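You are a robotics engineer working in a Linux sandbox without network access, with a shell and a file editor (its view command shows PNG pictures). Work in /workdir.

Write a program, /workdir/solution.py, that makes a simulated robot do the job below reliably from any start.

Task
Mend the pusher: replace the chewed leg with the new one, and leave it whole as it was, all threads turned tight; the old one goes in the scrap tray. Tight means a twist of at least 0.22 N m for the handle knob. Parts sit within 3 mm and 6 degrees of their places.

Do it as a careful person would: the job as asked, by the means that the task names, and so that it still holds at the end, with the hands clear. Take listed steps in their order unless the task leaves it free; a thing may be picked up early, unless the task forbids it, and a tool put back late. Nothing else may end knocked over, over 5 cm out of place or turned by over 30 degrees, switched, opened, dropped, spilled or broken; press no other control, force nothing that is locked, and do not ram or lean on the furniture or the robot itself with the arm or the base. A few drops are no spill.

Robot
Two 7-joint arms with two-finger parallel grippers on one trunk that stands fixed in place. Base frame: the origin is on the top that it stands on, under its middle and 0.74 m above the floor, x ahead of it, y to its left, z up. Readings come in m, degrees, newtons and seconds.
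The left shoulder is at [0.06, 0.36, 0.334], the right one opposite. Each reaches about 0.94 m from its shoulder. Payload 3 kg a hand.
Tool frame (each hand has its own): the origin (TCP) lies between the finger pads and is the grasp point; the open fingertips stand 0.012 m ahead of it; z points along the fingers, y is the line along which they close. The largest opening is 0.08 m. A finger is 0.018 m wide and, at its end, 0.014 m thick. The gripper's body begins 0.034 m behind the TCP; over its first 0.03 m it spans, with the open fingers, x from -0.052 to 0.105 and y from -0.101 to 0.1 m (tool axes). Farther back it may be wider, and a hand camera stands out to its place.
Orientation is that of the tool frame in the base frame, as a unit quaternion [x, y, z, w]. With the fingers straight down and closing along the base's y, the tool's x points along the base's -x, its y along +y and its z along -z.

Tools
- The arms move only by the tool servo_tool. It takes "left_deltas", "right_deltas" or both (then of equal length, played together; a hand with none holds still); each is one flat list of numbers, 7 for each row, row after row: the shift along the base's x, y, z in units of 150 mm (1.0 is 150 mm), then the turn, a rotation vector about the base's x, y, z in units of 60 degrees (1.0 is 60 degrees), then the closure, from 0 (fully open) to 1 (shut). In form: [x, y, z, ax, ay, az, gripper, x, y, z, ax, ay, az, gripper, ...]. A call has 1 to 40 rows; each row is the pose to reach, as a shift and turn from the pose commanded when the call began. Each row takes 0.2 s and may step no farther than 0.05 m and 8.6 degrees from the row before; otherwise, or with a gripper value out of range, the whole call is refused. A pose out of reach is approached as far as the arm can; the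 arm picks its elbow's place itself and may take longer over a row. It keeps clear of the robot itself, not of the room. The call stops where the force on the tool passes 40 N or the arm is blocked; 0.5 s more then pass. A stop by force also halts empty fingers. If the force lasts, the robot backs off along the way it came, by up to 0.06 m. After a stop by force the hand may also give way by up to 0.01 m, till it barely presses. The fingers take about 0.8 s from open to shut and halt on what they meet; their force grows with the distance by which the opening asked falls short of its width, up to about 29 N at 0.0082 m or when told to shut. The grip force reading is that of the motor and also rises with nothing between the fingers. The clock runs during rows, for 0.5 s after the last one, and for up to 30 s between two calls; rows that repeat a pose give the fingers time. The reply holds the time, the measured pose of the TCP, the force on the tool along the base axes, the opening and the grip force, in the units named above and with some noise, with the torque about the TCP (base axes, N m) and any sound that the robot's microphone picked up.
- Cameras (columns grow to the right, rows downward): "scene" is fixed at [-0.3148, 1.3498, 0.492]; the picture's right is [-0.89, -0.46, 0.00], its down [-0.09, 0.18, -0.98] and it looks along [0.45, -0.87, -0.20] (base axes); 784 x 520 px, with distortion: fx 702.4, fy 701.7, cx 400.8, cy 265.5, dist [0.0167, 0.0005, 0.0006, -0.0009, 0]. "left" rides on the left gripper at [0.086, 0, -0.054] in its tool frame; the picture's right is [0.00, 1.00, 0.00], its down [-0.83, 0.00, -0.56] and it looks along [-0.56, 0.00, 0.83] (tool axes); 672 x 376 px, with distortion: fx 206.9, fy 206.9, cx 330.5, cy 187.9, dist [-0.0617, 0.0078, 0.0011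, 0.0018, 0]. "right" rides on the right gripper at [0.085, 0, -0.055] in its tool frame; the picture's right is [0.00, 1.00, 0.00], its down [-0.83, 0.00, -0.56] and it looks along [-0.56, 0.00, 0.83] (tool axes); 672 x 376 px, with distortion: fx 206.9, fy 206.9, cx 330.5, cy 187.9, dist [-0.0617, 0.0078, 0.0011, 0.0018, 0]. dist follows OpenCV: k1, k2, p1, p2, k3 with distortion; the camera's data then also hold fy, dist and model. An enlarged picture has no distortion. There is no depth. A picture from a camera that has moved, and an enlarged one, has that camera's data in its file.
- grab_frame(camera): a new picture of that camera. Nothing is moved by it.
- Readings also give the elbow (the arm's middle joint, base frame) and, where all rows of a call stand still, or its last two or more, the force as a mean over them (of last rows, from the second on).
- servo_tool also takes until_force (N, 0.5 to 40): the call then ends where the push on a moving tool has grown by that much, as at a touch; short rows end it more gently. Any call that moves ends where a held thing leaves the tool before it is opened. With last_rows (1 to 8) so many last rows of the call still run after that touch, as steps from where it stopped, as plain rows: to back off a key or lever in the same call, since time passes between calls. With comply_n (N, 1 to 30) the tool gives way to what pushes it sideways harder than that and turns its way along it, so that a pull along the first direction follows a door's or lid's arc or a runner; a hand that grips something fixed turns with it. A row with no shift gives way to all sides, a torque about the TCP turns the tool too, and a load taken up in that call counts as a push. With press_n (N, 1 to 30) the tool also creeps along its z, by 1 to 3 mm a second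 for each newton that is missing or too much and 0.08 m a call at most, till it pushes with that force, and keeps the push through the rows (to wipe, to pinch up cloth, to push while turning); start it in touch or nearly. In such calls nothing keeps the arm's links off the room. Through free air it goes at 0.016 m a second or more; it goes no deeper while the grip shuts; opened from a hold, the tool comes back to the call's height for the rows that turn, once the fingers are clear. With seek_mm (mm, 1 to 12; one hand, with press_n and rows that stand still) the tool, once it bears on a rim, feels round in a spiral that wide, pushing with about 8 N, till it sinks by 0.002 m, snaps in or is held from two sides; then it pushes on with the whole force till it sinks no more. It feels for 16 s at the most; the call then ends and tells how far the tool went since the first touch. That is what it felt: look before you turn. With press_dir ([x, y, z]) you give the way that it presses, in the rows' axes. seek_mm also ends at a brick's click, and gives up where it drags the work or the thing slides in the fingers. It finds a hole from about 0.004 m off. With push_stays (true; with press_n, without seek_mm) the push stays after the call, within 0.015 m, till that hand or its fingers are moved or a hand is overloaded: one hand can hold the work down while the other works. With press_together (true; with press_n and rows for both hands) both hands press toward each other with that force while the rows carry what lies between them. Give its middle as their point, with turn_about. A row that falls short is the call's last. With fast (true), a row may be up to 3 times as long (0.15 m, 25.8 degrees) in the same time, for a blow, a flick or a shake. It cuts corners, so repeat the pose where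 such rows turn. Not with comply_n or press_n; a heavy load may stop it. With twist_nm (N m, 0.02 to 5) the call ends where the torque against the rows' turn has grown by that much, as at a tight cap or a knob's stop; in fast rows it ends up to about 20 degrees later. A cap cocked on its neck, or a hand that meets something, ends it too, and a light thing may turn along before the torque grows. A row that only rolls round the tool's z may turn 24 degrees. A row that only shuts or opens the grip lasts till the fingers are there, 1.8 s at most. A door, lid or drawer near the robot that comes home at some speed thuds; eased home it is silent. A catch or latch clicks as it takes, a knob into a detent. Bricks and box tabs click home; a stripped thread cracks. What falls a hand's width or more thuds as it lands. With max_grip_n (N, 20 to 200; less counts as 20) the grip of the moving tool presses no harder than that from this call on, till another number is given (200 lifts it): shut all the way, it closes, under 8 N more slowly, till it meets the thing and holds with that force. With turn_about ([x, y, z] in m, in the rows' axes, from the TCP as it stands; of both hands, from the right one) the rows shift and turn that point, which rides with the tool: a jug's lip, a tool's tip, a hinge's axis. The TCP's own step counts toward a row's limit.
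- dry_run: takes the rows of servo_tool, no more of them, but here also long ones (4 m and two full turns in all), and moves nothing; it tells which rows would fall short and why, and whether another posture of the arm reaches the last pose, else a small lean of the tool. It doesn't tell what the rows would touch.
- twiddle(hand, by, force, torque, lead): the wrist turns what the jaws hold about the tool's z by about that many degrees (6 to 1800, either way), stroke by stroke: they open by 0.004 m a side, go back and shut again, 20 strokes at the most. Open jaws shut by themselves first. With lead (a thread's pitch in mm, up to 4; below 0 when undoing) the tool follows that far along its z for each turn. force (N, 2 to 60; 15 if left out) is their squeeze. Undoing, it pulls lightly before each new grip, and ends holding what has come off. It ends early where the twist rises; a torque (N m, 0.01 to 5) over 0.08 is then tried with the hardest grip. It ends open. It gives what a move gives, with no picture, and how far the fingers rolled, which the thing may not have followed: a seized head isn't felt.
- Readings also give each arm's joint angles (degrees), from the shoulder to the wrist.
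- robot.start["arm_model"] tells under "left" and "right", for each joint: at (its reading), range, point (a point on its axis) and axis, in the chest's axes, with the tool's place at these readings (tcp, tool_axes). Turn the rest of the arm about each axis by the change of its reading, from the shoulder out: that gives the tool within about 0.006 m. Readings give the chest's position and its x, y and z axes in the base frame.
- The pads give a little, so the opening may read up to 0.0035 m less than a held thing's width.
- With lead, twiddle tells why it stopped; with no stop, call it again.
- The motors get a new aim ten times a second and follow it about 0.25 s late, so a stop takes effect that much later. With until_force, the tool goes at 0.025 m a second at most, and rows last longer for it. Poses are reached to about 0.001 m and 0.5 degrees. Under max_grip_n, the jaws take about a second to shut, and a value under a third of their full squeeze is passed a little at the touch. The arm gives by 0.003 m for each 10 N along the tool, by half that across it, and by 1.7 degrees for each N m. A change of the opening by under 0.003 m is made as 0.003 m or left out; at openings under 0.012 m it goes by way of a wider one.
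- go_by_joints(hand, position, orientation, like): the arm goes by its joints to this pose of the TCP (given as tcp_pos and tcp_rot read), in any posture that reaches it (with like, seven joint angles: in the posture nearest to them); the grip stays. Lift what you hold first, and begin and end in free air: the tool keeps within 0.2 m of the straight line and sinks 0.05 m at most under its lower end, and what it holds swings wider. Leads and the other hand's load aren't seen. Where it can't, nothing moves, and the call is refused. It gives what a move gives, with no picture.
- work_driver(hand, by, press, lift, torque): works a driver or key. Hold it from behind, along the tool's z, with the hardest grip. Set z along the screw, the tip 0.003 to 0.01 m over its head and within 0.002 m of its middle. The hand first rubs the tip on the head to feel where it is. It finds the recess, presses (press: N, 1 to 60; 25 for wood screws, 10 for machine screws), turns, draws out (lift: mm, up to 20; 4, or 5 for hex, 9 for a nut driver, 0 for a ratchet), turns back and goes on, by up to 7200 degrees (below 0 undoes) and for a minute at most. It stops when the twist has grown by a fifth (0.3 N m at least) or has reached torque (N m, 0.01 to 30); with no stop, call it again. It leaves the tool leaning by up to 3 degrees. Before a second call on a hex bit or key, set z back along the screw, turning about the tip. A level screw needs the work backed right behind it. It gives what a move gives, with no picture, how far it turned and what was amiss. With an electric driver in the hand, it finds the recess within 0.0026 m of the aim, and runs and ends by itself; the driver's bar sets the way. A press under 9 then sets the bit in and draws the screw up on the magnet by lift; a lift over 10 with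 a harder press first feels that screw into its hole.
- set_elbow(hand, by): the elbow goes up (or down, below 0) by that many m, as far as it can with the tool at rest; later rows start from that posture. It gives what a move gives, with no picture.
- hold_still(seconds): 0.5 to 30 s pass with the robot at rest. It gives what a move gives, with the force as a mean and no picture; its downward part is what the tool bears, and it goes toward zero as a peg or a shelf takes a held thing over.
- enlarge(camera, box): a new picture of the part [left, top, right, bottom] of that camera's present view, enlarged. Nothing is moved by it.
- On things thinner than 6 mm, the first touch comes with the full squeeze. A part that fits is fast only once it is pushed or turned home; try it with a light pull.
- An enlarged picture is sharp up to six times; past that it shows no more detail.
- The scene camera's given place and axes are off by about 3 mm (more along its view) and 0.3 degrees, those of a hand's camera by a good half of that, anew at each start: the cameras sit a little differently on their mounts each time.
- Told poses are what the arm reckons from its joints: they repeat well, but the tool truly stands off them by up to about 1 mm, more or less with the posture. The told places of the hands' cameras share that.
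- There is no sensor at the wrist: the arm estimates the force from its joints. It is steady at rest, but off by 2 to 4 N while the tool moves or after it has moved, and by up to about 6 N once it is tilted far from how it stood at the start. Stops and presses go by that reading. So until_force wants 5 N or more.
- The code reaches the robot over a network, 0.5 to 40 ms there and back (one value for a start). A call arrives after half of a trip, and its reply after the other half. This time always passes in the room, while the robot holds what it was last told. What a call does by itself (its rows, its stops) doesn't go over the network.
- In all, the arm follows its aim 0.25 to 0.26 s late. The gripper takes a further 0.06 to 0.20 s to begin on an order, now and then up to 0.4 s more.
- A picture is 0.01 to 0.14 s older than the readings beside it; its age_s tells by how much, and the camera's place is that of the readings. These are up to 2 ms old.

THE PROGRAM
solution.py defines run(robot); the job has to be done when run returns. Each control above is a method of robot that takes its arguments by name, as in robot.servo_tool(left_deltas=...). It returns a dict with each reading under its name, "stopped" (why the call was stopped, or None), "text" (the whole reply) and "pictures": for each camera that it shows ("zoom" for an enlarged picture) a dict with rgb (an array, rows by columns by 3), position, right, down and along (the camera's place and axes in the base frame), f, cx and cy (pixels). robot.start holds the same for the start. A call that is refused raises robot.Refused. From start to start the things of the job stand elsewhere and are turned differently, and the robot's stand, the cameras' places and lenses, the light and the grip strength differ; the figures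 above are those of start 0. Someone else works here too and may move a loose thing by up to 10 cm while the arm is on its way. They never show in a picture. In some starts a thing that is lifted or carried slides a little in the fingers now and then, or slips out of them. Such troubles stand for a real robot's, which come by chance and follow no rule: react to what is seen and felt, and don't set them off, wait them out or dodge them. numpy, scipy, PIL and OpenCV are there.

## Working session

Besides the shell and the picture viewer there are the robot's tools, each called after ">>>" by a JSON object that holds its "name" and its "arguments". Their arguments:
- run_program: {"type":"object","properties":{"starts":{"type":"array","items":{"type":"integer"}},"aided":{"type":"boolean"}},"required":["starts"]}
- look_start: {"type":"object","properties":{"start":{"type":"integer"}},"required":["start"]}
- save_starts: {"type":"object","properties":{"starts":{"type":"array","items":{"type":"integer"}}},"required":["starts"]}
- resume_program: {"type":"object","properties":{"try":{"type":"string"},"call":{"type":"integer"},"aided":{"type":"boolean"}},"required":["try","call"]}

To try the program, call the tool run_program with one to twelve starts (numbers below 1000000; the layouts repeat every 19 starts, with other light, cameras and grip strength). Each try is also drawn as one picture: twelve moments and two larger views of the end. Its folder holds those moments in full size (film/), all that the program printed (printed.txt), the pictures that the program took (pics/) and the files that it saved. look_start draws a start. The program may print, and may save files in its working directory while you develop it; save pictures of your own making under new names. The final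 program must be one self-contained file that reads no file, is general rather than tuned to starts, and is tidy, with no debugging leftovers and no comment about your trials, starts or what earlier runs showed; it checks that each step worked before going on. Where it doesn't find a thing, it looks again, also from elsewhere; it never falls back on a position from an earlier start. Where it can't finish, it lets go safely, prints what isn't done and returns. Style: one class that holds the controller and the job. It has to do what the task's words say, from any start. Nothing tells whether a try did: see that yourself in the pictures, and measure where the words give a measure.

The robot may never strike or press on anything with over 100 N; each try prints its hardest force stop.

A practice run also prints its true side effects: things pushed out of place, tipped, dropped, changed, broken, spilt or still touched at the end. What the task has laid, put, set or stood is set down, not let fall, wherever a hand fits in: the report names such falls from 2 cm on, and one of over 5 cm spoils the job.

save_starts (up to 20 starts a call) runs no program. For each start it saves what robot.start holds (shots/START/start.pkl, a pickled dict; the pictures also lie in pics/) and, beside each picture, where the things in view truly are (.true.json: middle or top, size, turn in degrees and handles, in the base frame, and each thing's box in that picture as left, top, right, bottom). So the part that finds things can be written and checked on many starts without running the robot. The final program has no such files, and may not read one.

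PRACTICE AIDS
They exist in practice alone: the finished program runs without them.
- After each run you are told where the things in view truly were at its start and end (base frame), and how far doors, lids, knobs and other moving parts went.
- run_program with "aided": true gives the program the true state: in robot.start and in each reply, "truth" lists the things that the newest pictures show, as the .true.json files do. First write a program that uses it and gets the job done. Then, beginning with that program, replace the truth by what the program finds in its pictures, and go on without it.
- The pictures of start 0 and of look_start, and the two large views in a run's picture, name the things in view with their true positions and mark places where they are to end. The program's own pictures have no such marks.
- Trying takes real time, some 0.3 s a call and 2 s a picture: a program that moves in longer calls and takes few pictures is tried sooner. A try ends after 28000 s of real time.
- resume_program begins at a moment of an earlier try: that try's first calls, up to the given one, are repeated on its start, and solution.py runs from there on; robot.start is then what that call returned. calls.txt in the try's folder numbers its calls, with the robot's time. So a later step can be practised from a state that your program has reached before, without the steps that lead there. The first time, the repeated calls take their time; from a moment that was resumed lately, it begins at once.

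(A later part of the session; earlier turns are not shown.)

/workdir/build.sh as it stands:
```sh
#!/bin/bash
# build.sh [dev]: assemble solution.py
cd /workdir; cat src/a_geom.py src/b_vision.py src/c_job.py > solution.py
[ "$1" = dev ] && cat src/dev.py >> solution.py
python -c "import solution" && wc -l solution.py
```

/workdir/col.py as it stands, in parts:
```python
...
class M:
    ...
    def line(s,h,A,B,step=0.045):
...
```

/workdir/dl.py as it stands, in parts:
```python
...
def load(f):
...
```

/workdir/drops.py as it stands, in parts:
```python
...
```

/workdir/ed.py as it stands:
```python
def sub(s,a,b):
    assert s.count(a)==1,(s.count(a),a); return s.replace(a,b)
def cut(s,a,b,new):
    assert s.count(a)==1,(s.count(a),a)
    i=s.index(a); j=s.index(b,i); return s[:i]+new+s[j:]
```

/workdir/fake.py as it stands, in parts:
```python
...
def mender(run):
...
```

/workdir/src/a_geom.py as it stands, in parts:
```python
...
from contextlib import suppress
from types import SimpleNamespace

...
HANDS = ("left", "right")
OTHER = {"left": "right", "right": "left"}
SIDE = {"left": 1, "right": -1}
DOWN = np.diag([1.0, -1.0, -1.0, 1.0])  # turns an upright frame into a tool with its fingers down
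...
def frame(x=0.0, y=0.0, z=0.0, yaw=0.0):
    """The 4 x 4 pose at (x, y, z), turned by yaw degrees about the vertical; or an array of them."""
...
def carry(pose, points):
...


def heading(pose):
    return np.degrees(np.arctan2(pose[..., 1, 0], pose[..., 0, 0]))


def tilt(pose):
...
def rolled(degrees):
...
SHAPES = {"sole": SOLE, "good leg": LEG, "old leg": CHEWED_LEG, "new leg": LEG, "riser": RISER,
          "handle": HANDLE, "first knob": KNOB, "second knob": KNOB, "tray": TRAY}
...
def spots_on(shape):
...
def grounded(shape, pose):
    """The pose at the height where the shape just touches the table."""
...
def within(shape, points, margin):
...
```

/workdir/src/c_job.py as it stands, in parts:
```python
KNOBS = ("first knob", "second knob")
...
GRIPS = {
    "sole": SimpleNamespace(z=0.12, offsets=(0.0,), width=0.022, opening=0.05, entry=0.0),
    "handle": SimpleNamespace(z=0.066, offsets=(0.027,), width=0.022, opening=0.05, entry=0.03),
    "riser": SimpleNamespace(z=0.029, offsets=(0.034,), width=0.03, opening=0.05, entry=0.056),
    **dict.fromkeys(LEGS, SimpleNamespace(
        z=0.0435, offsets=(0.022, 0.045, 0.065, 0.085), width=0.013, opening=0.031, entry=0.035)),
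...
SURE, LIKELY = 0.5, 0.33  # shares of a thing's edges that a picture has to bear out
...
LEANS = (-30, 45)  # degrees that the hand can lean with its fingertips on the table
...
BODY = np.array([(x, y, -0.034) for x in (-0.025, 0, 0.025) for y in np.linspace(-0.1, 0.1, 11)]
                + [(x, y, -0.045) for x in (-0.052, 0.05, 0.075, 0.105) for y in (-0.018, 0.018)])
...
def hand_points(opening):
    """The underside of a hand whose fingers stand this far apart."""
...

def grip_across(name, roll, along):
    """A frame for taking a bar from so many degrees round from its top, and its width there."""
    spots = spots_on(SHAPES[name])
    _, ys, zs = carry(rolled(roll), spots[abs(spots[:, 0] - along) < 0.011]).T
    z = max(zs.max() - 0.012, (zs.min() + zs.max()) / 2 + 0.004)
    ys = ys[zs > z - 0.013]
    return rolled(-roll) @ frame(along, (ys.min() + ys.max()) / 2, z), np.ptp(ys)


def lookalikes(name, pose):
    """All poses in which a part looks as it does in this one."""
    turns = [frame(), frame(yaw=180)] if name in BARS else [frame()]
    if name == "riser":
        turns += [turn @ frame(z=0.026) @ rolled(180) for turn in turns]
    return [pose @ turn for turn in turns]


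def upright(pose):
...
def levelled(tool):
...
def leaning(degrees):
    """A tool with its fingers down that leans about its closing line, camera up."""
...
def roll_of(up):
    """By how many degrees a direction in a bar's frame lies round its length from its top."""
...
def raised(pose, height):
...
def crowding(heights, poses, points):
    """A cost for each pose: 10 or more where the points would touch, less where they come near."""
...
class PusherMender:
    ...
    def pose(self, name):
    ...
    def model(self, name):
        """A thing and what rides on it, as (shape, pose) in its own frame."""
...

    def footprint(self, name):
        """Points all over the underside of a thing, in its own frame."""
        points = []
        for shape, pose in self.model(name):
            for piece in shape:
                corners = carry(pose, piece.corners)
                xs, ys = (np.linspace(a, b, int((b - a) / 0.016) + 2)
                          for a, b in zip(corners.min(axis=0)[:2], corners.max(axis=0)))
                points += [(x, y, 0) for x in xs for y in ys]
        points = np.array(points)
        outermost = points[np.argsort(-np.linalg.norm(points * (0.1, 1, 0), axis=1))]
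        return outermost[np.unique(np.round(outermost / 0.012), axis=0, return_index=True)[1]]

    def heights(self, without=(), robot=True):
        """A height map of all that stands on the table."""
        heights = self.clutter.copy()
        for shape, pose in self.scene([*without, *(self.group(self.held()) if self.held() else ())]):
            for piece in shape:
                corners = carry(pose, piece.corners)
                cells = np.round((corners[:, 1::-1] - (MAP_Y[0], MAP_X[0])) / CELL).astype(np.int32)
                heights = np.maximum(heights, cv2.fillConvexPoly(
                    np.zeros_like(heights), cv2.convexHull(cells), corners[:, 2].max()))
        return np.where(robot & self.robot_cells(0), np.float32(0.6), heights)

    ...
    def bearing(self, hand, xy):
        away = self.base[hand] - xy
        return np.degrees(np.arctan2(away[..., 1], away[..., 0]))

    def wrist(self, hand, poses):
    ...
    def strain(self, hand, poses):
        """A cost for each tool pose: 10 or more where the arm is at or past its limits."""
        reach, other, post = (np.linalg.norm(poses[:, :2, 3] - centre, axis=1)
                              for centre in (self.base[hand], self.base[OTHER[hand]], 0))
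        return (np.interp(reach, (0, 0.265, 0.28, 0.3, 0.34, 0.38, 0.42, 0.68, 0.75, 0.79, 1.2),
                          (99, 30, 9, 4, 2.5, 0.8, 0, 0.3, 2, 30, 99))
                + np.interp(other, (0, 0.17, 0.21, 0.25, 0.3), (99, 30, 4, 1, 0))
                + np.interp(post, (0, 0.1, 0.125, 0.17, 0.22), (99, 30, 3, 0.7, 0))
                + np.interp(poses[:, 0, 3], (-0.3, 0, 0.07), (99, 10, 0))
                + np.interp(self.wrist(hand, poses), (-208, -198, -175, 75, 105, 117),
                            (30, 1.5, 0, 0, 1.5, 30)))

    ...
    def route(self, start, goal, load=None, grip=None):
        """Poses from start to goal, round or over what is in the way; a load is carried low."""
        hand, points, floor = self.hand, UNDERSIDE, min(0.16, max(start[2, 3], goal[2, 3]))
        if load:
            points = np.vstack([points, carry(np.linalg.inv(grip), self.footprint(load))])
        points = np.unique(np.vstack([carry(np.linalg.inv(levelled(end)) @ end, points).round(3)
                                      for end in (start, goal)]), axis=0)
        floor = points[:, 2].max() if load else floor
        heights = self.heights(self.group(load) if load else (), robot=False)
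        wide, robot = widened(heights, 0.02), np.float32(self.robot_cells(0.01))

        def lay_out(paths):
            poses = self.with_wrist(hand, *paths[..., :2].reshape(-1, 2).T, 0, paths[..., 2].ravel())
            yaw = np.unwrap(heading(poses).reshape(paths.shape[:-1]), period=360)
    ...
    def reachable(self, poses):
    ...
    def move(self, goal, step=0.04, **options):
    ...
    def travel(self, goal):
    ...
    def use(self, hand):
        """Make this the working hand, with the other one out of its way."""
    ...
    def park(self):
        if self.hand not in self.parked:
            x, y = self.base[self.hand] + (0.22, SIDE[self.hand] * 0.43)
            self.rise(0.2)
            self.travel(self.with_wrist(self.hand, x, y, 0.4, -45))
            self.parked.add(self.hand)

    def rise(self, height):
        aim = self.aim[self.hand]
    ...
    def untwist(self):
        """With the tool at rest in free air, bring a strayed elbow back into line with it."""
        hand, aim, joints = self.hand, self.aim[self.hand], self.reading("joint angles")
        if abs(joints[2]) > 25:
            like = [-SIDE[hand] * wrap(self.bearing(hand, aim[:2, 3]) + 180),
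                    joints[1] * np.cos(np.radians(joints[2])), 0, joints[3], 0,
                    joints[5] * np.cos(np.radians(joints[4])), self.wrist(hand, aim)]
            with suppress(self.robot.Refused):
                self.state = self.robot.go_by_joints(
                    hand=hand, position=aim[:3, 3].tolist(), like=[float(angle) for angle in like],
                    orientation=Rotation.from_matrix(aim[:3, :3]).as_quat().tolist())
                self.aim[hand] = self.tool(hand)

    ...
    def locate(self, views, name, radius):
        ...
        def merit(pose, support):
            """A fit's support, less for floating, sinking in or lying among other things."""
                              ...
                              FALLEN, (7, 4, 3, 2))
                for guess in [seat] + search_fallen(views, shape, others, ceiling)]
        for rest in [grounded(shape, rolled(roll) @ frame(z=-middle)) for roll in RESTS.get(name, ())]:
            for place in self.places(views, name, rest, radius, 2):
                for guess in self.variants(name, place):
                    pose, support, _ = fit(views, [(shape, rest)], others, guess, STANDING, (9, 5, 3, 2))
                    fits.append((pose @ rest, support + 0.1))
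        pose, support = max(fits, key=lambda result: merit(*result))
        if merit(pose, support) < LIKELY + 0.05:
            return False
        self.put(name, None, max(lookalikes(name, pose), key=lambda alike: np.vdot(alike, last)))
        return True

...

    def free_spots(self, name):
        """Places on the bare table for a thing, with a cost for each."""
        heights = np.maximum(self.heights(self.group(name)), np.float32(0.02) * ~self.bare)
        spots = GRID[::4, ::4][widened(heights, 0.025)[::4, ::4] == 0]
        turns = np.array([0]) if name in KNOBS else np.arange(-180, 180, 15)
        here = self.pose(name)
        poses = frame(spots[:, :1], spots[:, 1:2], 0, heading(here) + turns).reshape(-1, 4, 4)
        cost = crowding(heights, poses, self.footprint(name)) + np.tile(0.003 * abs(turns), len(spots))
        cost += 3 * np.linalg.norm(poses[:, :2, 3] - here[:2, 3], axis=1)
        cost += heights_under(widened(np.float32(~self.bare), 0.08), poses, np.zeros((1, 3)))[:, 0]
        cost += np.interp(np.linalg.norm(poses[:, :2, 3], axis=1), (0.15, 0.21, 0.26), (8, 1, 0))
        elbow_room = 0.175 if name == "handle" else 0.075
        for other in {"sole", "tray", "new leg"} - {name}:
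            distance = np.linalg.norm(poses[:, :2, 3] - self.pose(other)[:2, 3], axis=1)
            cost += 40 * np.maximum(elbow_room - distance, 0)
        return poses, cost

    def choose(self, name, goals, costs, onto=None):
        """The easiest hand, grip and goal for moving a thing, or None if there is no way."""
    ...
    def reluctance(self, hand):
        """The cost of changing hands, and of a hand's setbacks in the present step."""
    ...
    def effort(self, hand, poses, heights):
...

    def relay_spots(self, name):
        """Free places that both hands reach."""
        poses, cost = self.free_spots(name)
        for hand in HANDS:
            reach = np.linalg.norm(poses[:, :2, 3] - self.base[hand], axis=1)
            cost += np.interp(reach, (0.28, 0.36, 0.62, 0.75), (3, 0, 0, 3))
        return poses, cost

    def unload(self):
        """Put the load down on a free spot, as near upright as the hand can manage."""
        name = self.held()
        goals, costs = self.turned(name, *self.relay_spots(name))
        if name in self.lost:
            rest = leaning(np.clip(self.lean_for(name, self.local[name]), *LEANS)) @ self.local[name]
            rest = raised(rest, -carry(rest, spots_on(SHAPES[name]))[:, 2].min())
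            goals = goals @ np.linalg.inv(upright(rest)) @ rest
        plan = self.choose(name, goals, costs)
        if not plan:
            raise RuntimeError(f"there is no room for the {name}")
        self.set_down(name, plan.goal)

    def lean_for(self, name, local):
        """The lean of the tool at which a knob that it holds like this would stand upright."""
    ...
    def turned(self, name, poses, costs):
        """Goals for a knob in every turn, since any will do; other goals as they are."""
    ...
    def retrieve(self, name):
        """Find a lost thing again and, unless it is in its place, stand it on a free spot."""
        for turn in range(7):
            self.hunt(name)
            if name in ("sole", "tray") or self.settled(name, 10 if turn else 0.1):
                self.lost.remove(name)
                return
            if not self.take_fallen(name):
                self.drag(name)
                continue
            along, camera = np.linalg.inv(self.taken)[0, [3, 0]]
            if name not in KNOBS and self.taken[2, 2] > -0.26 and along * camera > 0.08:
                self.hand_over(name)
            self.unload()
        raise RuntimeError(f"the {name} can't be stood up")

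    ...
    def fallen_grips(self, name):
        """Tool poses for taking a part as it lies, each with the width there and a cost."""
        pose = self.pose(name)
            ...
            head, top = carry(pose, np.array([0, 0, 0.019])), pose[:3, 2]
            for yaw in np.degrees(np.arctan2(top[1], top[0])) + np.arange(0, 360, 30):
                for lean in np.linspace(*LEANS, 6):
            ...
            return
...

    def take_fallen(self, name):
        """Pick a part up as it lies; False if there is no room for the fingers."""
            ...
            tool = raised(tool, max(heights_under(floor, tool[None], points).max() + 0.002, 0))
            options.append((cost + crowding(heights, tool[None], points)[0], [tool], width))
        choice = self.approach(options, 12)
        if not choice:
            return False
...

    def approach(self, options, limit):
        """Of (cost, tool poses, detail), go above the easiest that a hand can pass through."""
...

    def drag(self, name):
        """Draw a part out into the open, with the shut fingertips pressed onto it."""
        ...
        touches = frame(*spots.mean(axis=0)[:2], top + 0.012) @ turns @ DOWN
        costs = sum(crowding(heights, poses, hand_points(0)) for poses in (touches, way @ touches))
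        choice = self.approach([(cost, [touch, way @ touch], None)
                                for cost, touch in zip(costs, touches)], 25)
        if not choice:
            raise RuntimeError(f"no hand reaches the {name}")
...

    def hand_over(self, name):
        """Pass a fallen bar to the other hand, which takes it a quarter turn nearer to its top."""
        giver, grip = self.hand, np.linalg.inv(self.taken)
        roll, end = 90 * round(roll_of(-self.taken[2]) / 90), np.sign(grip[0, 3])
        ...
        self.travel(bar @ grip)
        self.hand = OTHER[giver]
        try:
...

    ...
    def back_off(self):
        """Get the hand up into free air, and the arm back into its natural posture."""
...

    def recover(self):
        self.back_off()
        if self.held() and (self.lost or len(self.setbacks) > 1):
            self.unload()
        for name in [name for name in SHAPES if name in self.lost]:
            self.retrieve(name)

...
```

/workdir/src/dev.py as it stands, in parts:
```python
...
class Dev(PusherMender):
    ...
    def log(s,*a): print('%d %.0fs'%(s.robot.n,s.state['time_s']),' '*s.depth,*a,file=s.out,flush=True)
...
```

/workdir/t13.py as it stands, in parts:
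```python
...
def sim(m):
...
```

```bash
cd /workdir; python - <<'EOF'
from ed import *
s=open('src/c_job.py').read()
s=sub(s,"if merit(pose, support) < LIKELY + 0.05:","if merit(pose, support) < 0.45:")
# grips across
s=cut(s,'def grip_across(','def lookalikes(','''def grip_across(name, roll, along, depth=0.012):
    """A frame for taking a bar from so many degrees round from its top, and its width there."""
    spots = spots_on(SHAPES[name])
    _, ys, zs = carry(rolled(roll), spots[abs(spots[:, 0] - along) < 0.011]).T
    z = max(zs.max() - depth, (zs.min() + zs.max()) / 2 + 0.004)
    ys = ys[zs > z - 0.013]
    return rolled(-roll) @ frame(along, (ys.min() + ys.max()) / 2, z), np.ptp(ys)


def toppled(roll):
    """Whether a bar that is rolled by this much lies flat on its side or on its top."""
    return abs(roll) > 45 and abs((roll + 45) % 90 - 45) < 20


''')
s=cut(s,'    def footprint(','    def heights(','''    def footprint(self, name, rest=np.eye(4)):
        """Points all over the underside of a thing that has this pose."""
        boxes = [carry(rest @ pose, piece.corners) for shape, pose in self.model(name) for piece in shape]
        bottom, points = min(corners[:, 2].min() for corners in boxes), []
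        for corners in boxes:
            xs, ys = (np.linspace(a, b, int((b - a) / 0.016) + 2)
                      for a, b in zip(corners.min(axis=0)[:2], corners.max(axis=0)))
            points += [(x, y, bottom) for x in xs for y in ys]
        points = np.array(points)
        outermost = points[np.argsort(-np.linalg.norm((points - points.mean(axis=0)) * (0.1, 1, 0), axis=1))]
        return outermost[np.unique(np.round(outermost / 0.012), axis=0, return_index=True)[1]]

''')
s=sub(s,'''        reach, other, post = (np.linalg.norm(poses[:, :2, 3] - centre, axis=1)
                              for centre in (self.base[hand], self.base[OTHER[hand]], 0))
''','''        wrists = poses[:, :2, 3] - 0.2 * poses[:, :2, 2]
        reach, other, post = (np.linalg.norm(wrists - centre, axis=1)
                              for centre in (self.base[hand], self.base[OTHER[hand]], 0))
        outward = ((wrists - self.base[hand]) * poses[:, :2, 2]).sum(axis=1) / reach
''')
s=sub(s,'''                + np.interp(poses[:, 0, 3], (-0.3''','''                + np.interp(outward, (0.05, 0.25, 0.5), (0, 4, 20))
                + np.interp(poses[:, 0, 3], (-0.3''')
s=sub(s,'''            points = np.vstack([points, carry(np.linalg.inv(grip), self.footprint(load))])
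''','''            points = np.vstack([points, carry(DOWN, self.footprint(load, DOWN @ np.linalg.inv(grip)))])
''')
s=sub(s,'''bring a strayed elbow back into line with it."""''','''bring a strayed elbow or wrist back into line."""''')
s=sub(s,"if abs(joints[2]) > 25:","if abs(joints[2]) > 25 or abs(joints[4]) > 100:")
s=sub(s,'''    def free_spots(self, name):
        """Places on the bare table for a thing, with a cost for each."""''','''    def free_spots(self, name, rest=np.eye(4)):
        """Places on the bare table for a thing that is to rest like this, with a cost for each."""''')
s=sub(s,"cost = crowding(heights, poses, self.footprint(name)) + np.tile(0.003 * abs(turns), len(spots))",
 "cost = crowding(heights, poses, self.footprint(name, rest))\n        cost += np.tile(0.003 * abs(turns), len(spots))")
s=sub(s,'''    def relay_spots(self, name):
        """Free places that both hands reach."""
        poses, cost = self.free_spots(name)''','''    def relay_spots(self, name, rest=np.eye(4)):
        """Free places that both hands reach."""
        poses, cost = self.free_spots(name, rest)''')
s=cut(s,'''        goals, costs = self.turned(name, *self.relay_spots(name))''','''        plan = self.choose(name, goals, costs)''','''        rest = np.eye(4)
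        if name in self.lost:
            rest = leaning(np.clip(self.lean_for(name, self.local[name]), *LEANS)) @ self.local[name]
            rest = grounded(SHAPES[name], np.linalg.inv(upright(rest)) @ rest)
        goals, costs = self.turned(name, *self.relay_spots(name, rest))
        goals = goals @ rest
        if name in KNOBS and tilt(rest) > 25:
            # It will fall on its side, so a hand has to be able to lean toward its top there.
            again = frame(*goals[:, :2, 3].T, 0.019, azimuth(-goals[:, :3, 2])) @ leaning(LEANS[1])
            costs += np.min([self.effort(hand, again, self.heights()) for hand in HANDS], axis=0)
''')
s=sub(s,'''            along, camera = np.linalg.inv(self.taken)[0, [3, 0]]
            if name not in KNOBS and self.taken[2, 2] > -0.26 and along * camera > 0.08:
''','''            along, camera = np.linalg.inv(self.taken)[0, [3, 0]]
            if name not in KNOBS and toppled(roll_of(-self.taken[2])) and along * camera > 0.08:
''')
s=cut(s,'''            for yaw in np.degrees(np.arctan2(top[1], top[0]))''','''    def take_fallen''','''            for yaw in azimuth(top) + np.arange(0, 360, 30):
                for lean in np.linspace(*LEANS, 6):
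                    tool = frame(*head, yaw) @ leaning(lean)
                    need = self.lean_for(name, np.linalg.inv(tool) @ pose)
                    left = abs(need - np.clip(need, *LEANS))
                    yield tool, GRIPS[name].width, (0.06 * left + 3 * (left > 25) + 0.01 * abs(lean)
                                                    + 15 * abs(top @ tool[:3, 1]))
            return
        roll = roll_of(pose[2])
        for along, depth, camera in product(np.arange(-0.09, 0.091, 0.015), (0.012, 0), (1, -1)):
            place, width = grip_across(name, roll, along, depth)
            grip = place @ frame(yaw=90 - 90 * camera) @ DOWN
            if width < 0.062 and not within(SHAPES[name], carry(grip, BODY), 0.008).any():
                # A bar that has to change hands is taken by an end, with the camera outward.
                cost = 30 * abs(along * camera - 0.02)
                if toppled(roll):
                    cost = (6 + cost) * (along * camera < 0.08)
                yield pose @ grip, width, cost + 1.5 * (depth == 0)

''')
s=sub(s,'''            options.append((cost + crowding(heights, tool[None], points)[0], [tool], width))
        choice = self.approach(options, 12)
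''','''            options.append((cost, crowding(heights, tool[None], points)[0], [tool], width))
        choice = self.approach(options)
''')
s=cut(s,'    def approach(','    def drag(','''    def approach(self, options):
        """Of (cost, crowding, tool poses, detail), go above the easiest that a hand can pass."""
        ranked = []
        for (cost, crowd, poses, detail), hand in product(options, HANDS):
            strain = self.strain(hand, np.array(poses)).max()
            if max(crowd, strain) < 10:
                ranked.append((cost + crowd + strain + self.reluctance(hand), hand, poses, detail))
        for _, hand, poses, detail in sorted(ranked, key=lambda option: option[0])[:12]:
            self.use(hand)
            hover = raised(poses[0], 0.2 - poses[0][2, 3])
            if self.reachable(self.route(self.aim[hand], hover)[::-2][::-1] + poses):
                self.travel(hover)
                self.untwist()
                return poses, detail
        return None

''')
s=sub(s,'''        costs = sum(crowding(heights, poses, hand_points(0)) for poses in (touches, way @ touches))
        choice = self.approach([(cost, [touch, way @ touch], None)
                                for cost, touch in zip(costs, touches)], 25)
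''','''        crowds = np.maximum(*(crowding(heights, poses, hand_points(0))
                              for poses in (touches, way @ touches)))
        choice = self.approach([(0, crowd, [touch, way @ touch], None)
                                for crowd, touch in zip(crowds, touches)])
''')
s=cut(s,'''        giver, grip = self.hand, np.linalg.inv(self.taken)''','''        self.hand = OTHER[giver]''','''        giver, point = self.hand, np.linalg.inv(self.taken)[:3, 3]
        roll, end = 90 * round(roll_of(-self.taken[2]) / 90), np.sign(point[0])
        grip = frame(*point) @ rolled(-roll) @ frame(yaw=90 - 90 * end) @ DOWN
        place, width = grip_across(name, roll - 90 * np.sign(roll), -GRIPS[name].offsets[0] * end)
        other_grip = place @ frame(yaw=90 + 90 * end) @ DOWN
        bar = min((frame(0.41, 0, 0.33, yaw) @ rolled(roll - 45 * np.sign(roll)) for yaw in (0, 180)),
                  key=lambda bar: SIDE[giver] * (bar @ grip)[1, 2])
        self.travel(levelled(bar @ grip))
        self.untwist()
        self.move(bar @ grip)
''')
s=sub(s,'''    def recover(self):
        self.back_off()
''','''    def recover(self):
        self.back_off()
        if OTHER[self.hand] in self.holder.values():
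            self.use(OTHER[self.hand])
''')
s=sub(s,'''            self.rise(0.2)
            self.move(levelled(self.aim[self.hand]))
        self.untwist()
''','''            self.rise(0.2)
        self.untwist()
        with suppress(RuntimeError):
            self.move(levelled(self.aim[self.hand]))
''')
s=sub(s,'''        away = self.base[hand] - xy
        return np.degrees(np.arctan2(away[..., 1], away[..., 0]))
''','''        return azimuth(self.base[hand] - xy)
''')
open('src/c_job.py','w').write(s)
s=open('src/a_geom.py').read()
s=sub(s,'''def heading(pose):
    return np.degrees(np.arctan2(pose[..., 1, 0], pose[..., 0, 0]))
''','''def azimuth(vector):
    return np.degrees(np.arctan2(vector[..., 1], vector[..., 0]))


def heading(pose):
    return azimuth(pose[..., :3, 0])
''')
s=sub(s,"from types import","from itertools import product\nfrom types import")
open('src/a_geom.py','w').write(s)
EOF
cat t13.py t14.py; ./build.sh dev
```

```text
# offline smoke test of the retrieval planners with a yes-man robot
from drops import *
class Yes:
    Refused=KeyError
    def __init__(s,m): s.m=m
    def dry_run(s,**k): return {'text':''}
def sim(m):
    def servo(poses,openings=None,**o):
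        h=m.hand; m.parked.discard(h); a=[m.aim[h]]+poses
        st=max(np.degrees(np.linalg.norm(offset(p,q)[3:])) for p,q in zip(a,a[1:])); sh=max(np.linalg.norm(offset(p,q)[:3]) for p,q in zip(a,a[1:]))
        assert st<8.6 and sh<0.05,(st,sh)
        m.deltas(poses,[0]*len(poses))
        m.aim[h]=poses[-1]; m.state=dict(m.state); m.state[h+'_tcp_pos']=poses[-1][:3,3]; m.state[h+'_tcp_rot']=Rotation.from_matrix(poses[-1][:3,:3]).as_quat()
        m.state[h+'_joint angles']=[0]*7; m.state[h+'_finger_gap']=GRIPS[m.nm].width
        if openings: m.opening[h]=openings[-1]
        return False
    m.servo=servo; m.robot=Yes(m)
O={(r,n):p for r,n,p in pickle.load(open('tmp/t7.pkl','rb'))}
for r,S in cases():
    n=S[0]['drop']
    if (r,n) not in O: continue
    m=mender(r); P=S[0]['poses']; m.nm=n; m.width=0; m.lost={n}; m.holder=dict.fromkeys(P); m.local=dict(P); m.local[n]=O[r,n]; sim(m); t0=time.time(); out=''
    for o in P:
        if o not in ('sole','good leg','tray',n): m.local[o]=frame(0.7,0.7)
    if m.settled(n,0.1): print(r,n,'settled',m.holder[n]); continue
    t=tilt(m.pose(n))
    if m.take_fallen(n):
        along,camera=np.linalg.inv(m.taken)[0,[3,0]]; out='took %.3f %.0f'%(along,camera)
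        if n not in KNOBS and m.taken[2,2]>-0.26 and along*camera>0.08: m.hand_over(n); out+=' handed'
        m.unload(); out+=' -> tilt %.0f z %.0f'%(tilt(m.pose(n)),m.pose(n)[2,3]*1000)
    else: m.drag(n); out='drag'
    print(r,n,'tilt %.0f'%t,out,'%.1fs'%(time.time()-t0))
exec(open('t13.py').read().split("O={")[0])
r=sys.argv[1]; S=[s for s in pickle.load(open('runs/%s/log.pkl'%r,'rb')) if 'located' in s]
for s in S[:int(sys.argv[2])]:
    n,p,ok=s['located']; m=mender(r); P=s['poses']; m.nm=n; m.width=0; m.lost={n}; m.holder=dict.fromkeys(P); m.local=dict(P); m.local[n]=p; sim(m)
    m.aim={h:m.with_wrist(h,0.28,SIDE[h]*0.79,0.4,-45) for h in HANDS}; m.parked=set(HANDS)
    lean=lambda t:np.degrees(np.arcsin(t[2,0]))
    if m.take_fallen(n):
        t=m.aim[m.hand]; print(s['call'],m.hand,'tilt %.0f pick lean %.0f'%(tilt(p),lean(t)),'need %.0f'%m.lean_for(n,m.local[n]),m.local[n][:3,3],end=' ')
        m.unload(); print('-> lean %.0f tilt %.0f'%(lean(m.aim[m.hand]),tilt(m.pose(n))))
1804 solution.py
```

```bash
cd /workdir; sed -i 's/if n not in KNOBS and m.taken\[2,2\]>-0.26 and/if n not in KNOBS and toppled(roll_of(-m.taken[2])) and/' t13.py; (python t14.py 035_start11 8; python t14.py 035_start16 6) > tmp/a.txt 2>&1 & python t13.py 2>&1 | grep -v settled; wait; cat tmp/a.txt
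```

```text
034_start11 old leg tilt 1 took 0.015 1 -> tilt 1 z 0 1.1s
034_start11 new leg tilt 92 drag 0.4s
034_start13 riser tilt 1 took 0.015 1 -> tilt 1 z 0 1.3s
034_start13 old leg tilt 28 took 0.015 1 -> tilt 26 z 2 1.6s
034_start13 new leg tilt 105 took 0.015 1 -> tilt 106 z 23 1.7s
034_start13 handle tilt 63 took 0.030 1 -> tilt 63 z 13 1.6s
034_start17 handle tilt 93 took 0.060 1 -> tilt 93 z 16 1.3s
034_start17 new leg tilt 42 took -0.015 -1 -> tilt 42 z 5 1.2s
034_start17 riser tilt 1 took 0.015 1 -> tilt 1 z 0 1.1s
034_start2 old leg tilt 96 took -0.030 -1 -> tilt 96 z 11 1.5s
034_start2 new leg tilt 49 took -0.015 -1 -> tilt 49 z 4 1.5s
034_start2 riser tilt 10 took 0.030 1 -> tilt 7 z 2 1.5s
034_start2 handle tilt 0 took 0.015 1 -> tilt 0 z 0 1.1s
034_start5 old leg tilt 95 drag 0.4s
034_start5 new leg tilt 7 took 0.015 1 -> tilt 0 z 0 1.2s
034_start5 handle tilt 55 took 0.015 1 -> tilt 55 z 12 1.5s
034_start8 handle tilt 0 took 0.015 1 -> tilt 0 z 0 1.1s
034_start8 old leg tilt 0 took 0.015 1 -> tilt 0 z 0 1.1s
034_start8 new leg tilt 95 took 0.090 1 handed -> tilt 0 z 0 1.9s
172 right tilt 80 pick lean 30 need -41 [0.007 0.016 0.007] -> lean -30 tilt 59
188 right tilt 173 pick lean 30 need -157 [ 0.003  0.    -0.01 ] -> lean -30 tilt 127
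215 left tilt 88 pick lean 30 need 118 [-0.017  0.    -0.008] -> lean 45 tilt 73
238 left tilt 77 pick lean 30 need 107 [-0.018 -0.    -0.005] -> lean 45 tilt 62
261 left tilt 87 pick lean 15 need 102 [-0.019  0.    -0.003] -> lean 45 tilt 57
284 left tilt 87 pick lean 15 need 102 [-0.019  0.    -0.003] -> lean 45 tilt 57
307 left tilt 89 pick lean 30 need 119 [-0.018  0.    -0.007] -> lean 45 tilt 74
325 left tilt 86 pick lean 30 need 116 [-0.017  0.    -0.008] -> lean 45 tilt 71
262 left tilt 88 pick lean 30 need 118 [-0.017 -0.    -0.009] -> lean 45 tilt 73
288 right tilt 85 pick lean 30 need 115 [-0.018  0.    -0.007] -> lean 45 tilt 70
311 right tilt 89 pick lean 15 need 104 [-0.019  0.    -0.004] -> lean 45 tilt 59
335 left tilt 80 pick lean -15 need 64 [-0.015 -0.009  0.007] -> lean 45 tilt 34
359 right tilt 91 pick lean 15 need 106 [-0.019 -0.    -0.004] -> lean 45 tilt 61
382 left tilt 81 pick lean -15 need 64 [-0.015 -0.009  0.007] -> lean 45 tilt 35
```

```bash
cd /workdir; cat > t20.py <<'EOF'
exec(open('t13.py').read().split("O={")[0])
r=sys.argv[1]; s=[s for s in pickle.load(open('runs/%s/log.pkl'%r,'rb')) if 'located' in s and s['call']==int(sys.argv[2])][0]
n,p,ok=s['located']; m=mender(r); P=s['poses']; m.nm=n; m.width=0; m.lost={n}; m.holder=dict.fromkeys(P); m.local=dict(P); m.local[n]=p; sim(m)
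print(p[:3,3],p[:3,2],P['sole'][:2,3],heading(P['sole']))
def ap(options):
    for cost,crowd,poses,_ in sorted(options,key=lambda o:o[0])[:14]:
        t=poses[0]; print('%.1f crowd %.1f'%(cost,crowd),'strain',[round(m.strain(h,t[None])[0],1) for h in HANDS],'lean %.0f'%np.degrees(np.arcsin(t[2,0])),'yaw %.0f z %.3f'%(heading(t),t[2,3]))
m.approach=ap; m.take_fallen(n)
EOF
python t20.py 035_start11 261;python t20.py 035_start16 311
```

```text
[ 0.283 -0.099  0.014] [0.635 0.771 0.052] [0.342 0.068] -132.35604814173394
1.0 crowd 15.7 strain [np.float64(1.0), np.float64(0.4)] lean -30 yaw 51 z 0.017
1.2 crowd 17.4 strain [np.float64(20.3), np.float64(0.1)] lean 45 yaw -129 z 0.017
4.8 crowd 13.5 strain [np.float64(0.6), np.float64(0.5)] lean -15 yaw 51 z 0.016
4.9 crowd 14.9 strain [np.float64(20.7), np.float64(0.0)] lean 30 yaw -129 z 0.017
5.5 crowd 13.3 strain [np.float64(0.1), np.float64(1.9)] lean 0 yaw 51 z 0.015
5.7 crowd 13.4 strain [np.float64(20.2), np.float64(0.1)] lean 15 yaw -129 z 0.016
6.4 crowd 13.3 strain [np.float64(19.8), np.float64(1.6)] lean 0 yaw -129 z 0.015
6.6 crowd 2.2 strain [np.float64(0.1), np.float64(8.6)] lean 15 yaw 51 z 0.016
7.5 crowd 13.4 strain [np.float64(19.8), np.float64(8.2)] lean -15 yaw -129 z 0.016
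7.6 crowd 0.4 strain [np.float64(0.9), np.float64(51.1)] lean 30 yaw 51 z 0.017
8.5 crowd 15.3 strain [np.float64(10.4), np.float64(30.0)] lean -30 yaw 81 z 0.020
8.5 crowd 18.6 strain [np.float64(0.1), np.float64(0.0)] lean -30 yaw 21 z 0.018
8.5 crowd 13.2 strain [np.float64(20.6), np.float64(50.7)] lean -30 yaw -129 z 0.020
8.6 crowd 13.6 strain [np.float64(47.6), np.float64(0.1)] lean 45 yaw -99 z 0.017
[0.265 0.02  0.015] [ 0.944 -0.33   0.026] [0.361 0.119] -92.45016280317736
1.1 crowd 17.2 strain [np.float64(0.1), np.float64(0.1)] lean -30 yaw -19 z 0.017
1.3 crowd 17.9 strain [np.float64(0.1), np.float64(0.2)] lean 45 yaw 161 z 0.017
4.9 crowd 15.2 strain [np.float64(0.0), np.float64(0.0)] lean -15 yaw -19 z 0.016
5.0 crowd 16.5 strain [np.float64(0.1), np.float64(0.2)] lean 30 yaw 161 z 0.017
5.6 crowd 14.0 strain [np.float64(0.2), np.float64(0.0)] lean 0 yaw -19 z 0.015
5.8 crowd 14.5 strain [np.float64(0.0), np.float64(0.2)] lean 15 yaw 161 z 0.016
6.5 crowd 13.4 strain [np.float64(0.2), np.float64(0.2)] lean 0 yaw 161 z 0.015
6.7 crowd 2.0 strain [np.float64(3.9), np.float64(0.0)] lean 15 yaw -19 z 0.016
7.6 crowd 2.0 strain [np.float64(3.9), np.float64(0.2)] lean -15 yaw 161 z 0.016
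7.7 crowd 2.0 strain [np.float64(12.1), np.float64(0.4)] lean 30 yaw -19 z 0.017
8.6 crowd 19.4 strain [np.float64(0.1), np.float64(0.1)] lean -30 yaw -49 z 0.017
8.6 crowd 16.0 strain [np.float64(0.0), np.float64(0.1)] lean -30 yaw 11 z 0.017
8.6 crowd 2.0 strain [np.float64(12.1), np.float64(0.5)] lean -30 yaw 161 z 0.017
8.7 crowd 14.6 strain [np.float64(0.1), np.float64(0.1)] lean 45 yaw -169 z 0.017
```

```bash
cd /workdir; ./build.sh dev && cat tmp/e13.py >> solution.py
```

```text
1804 solution.py
```

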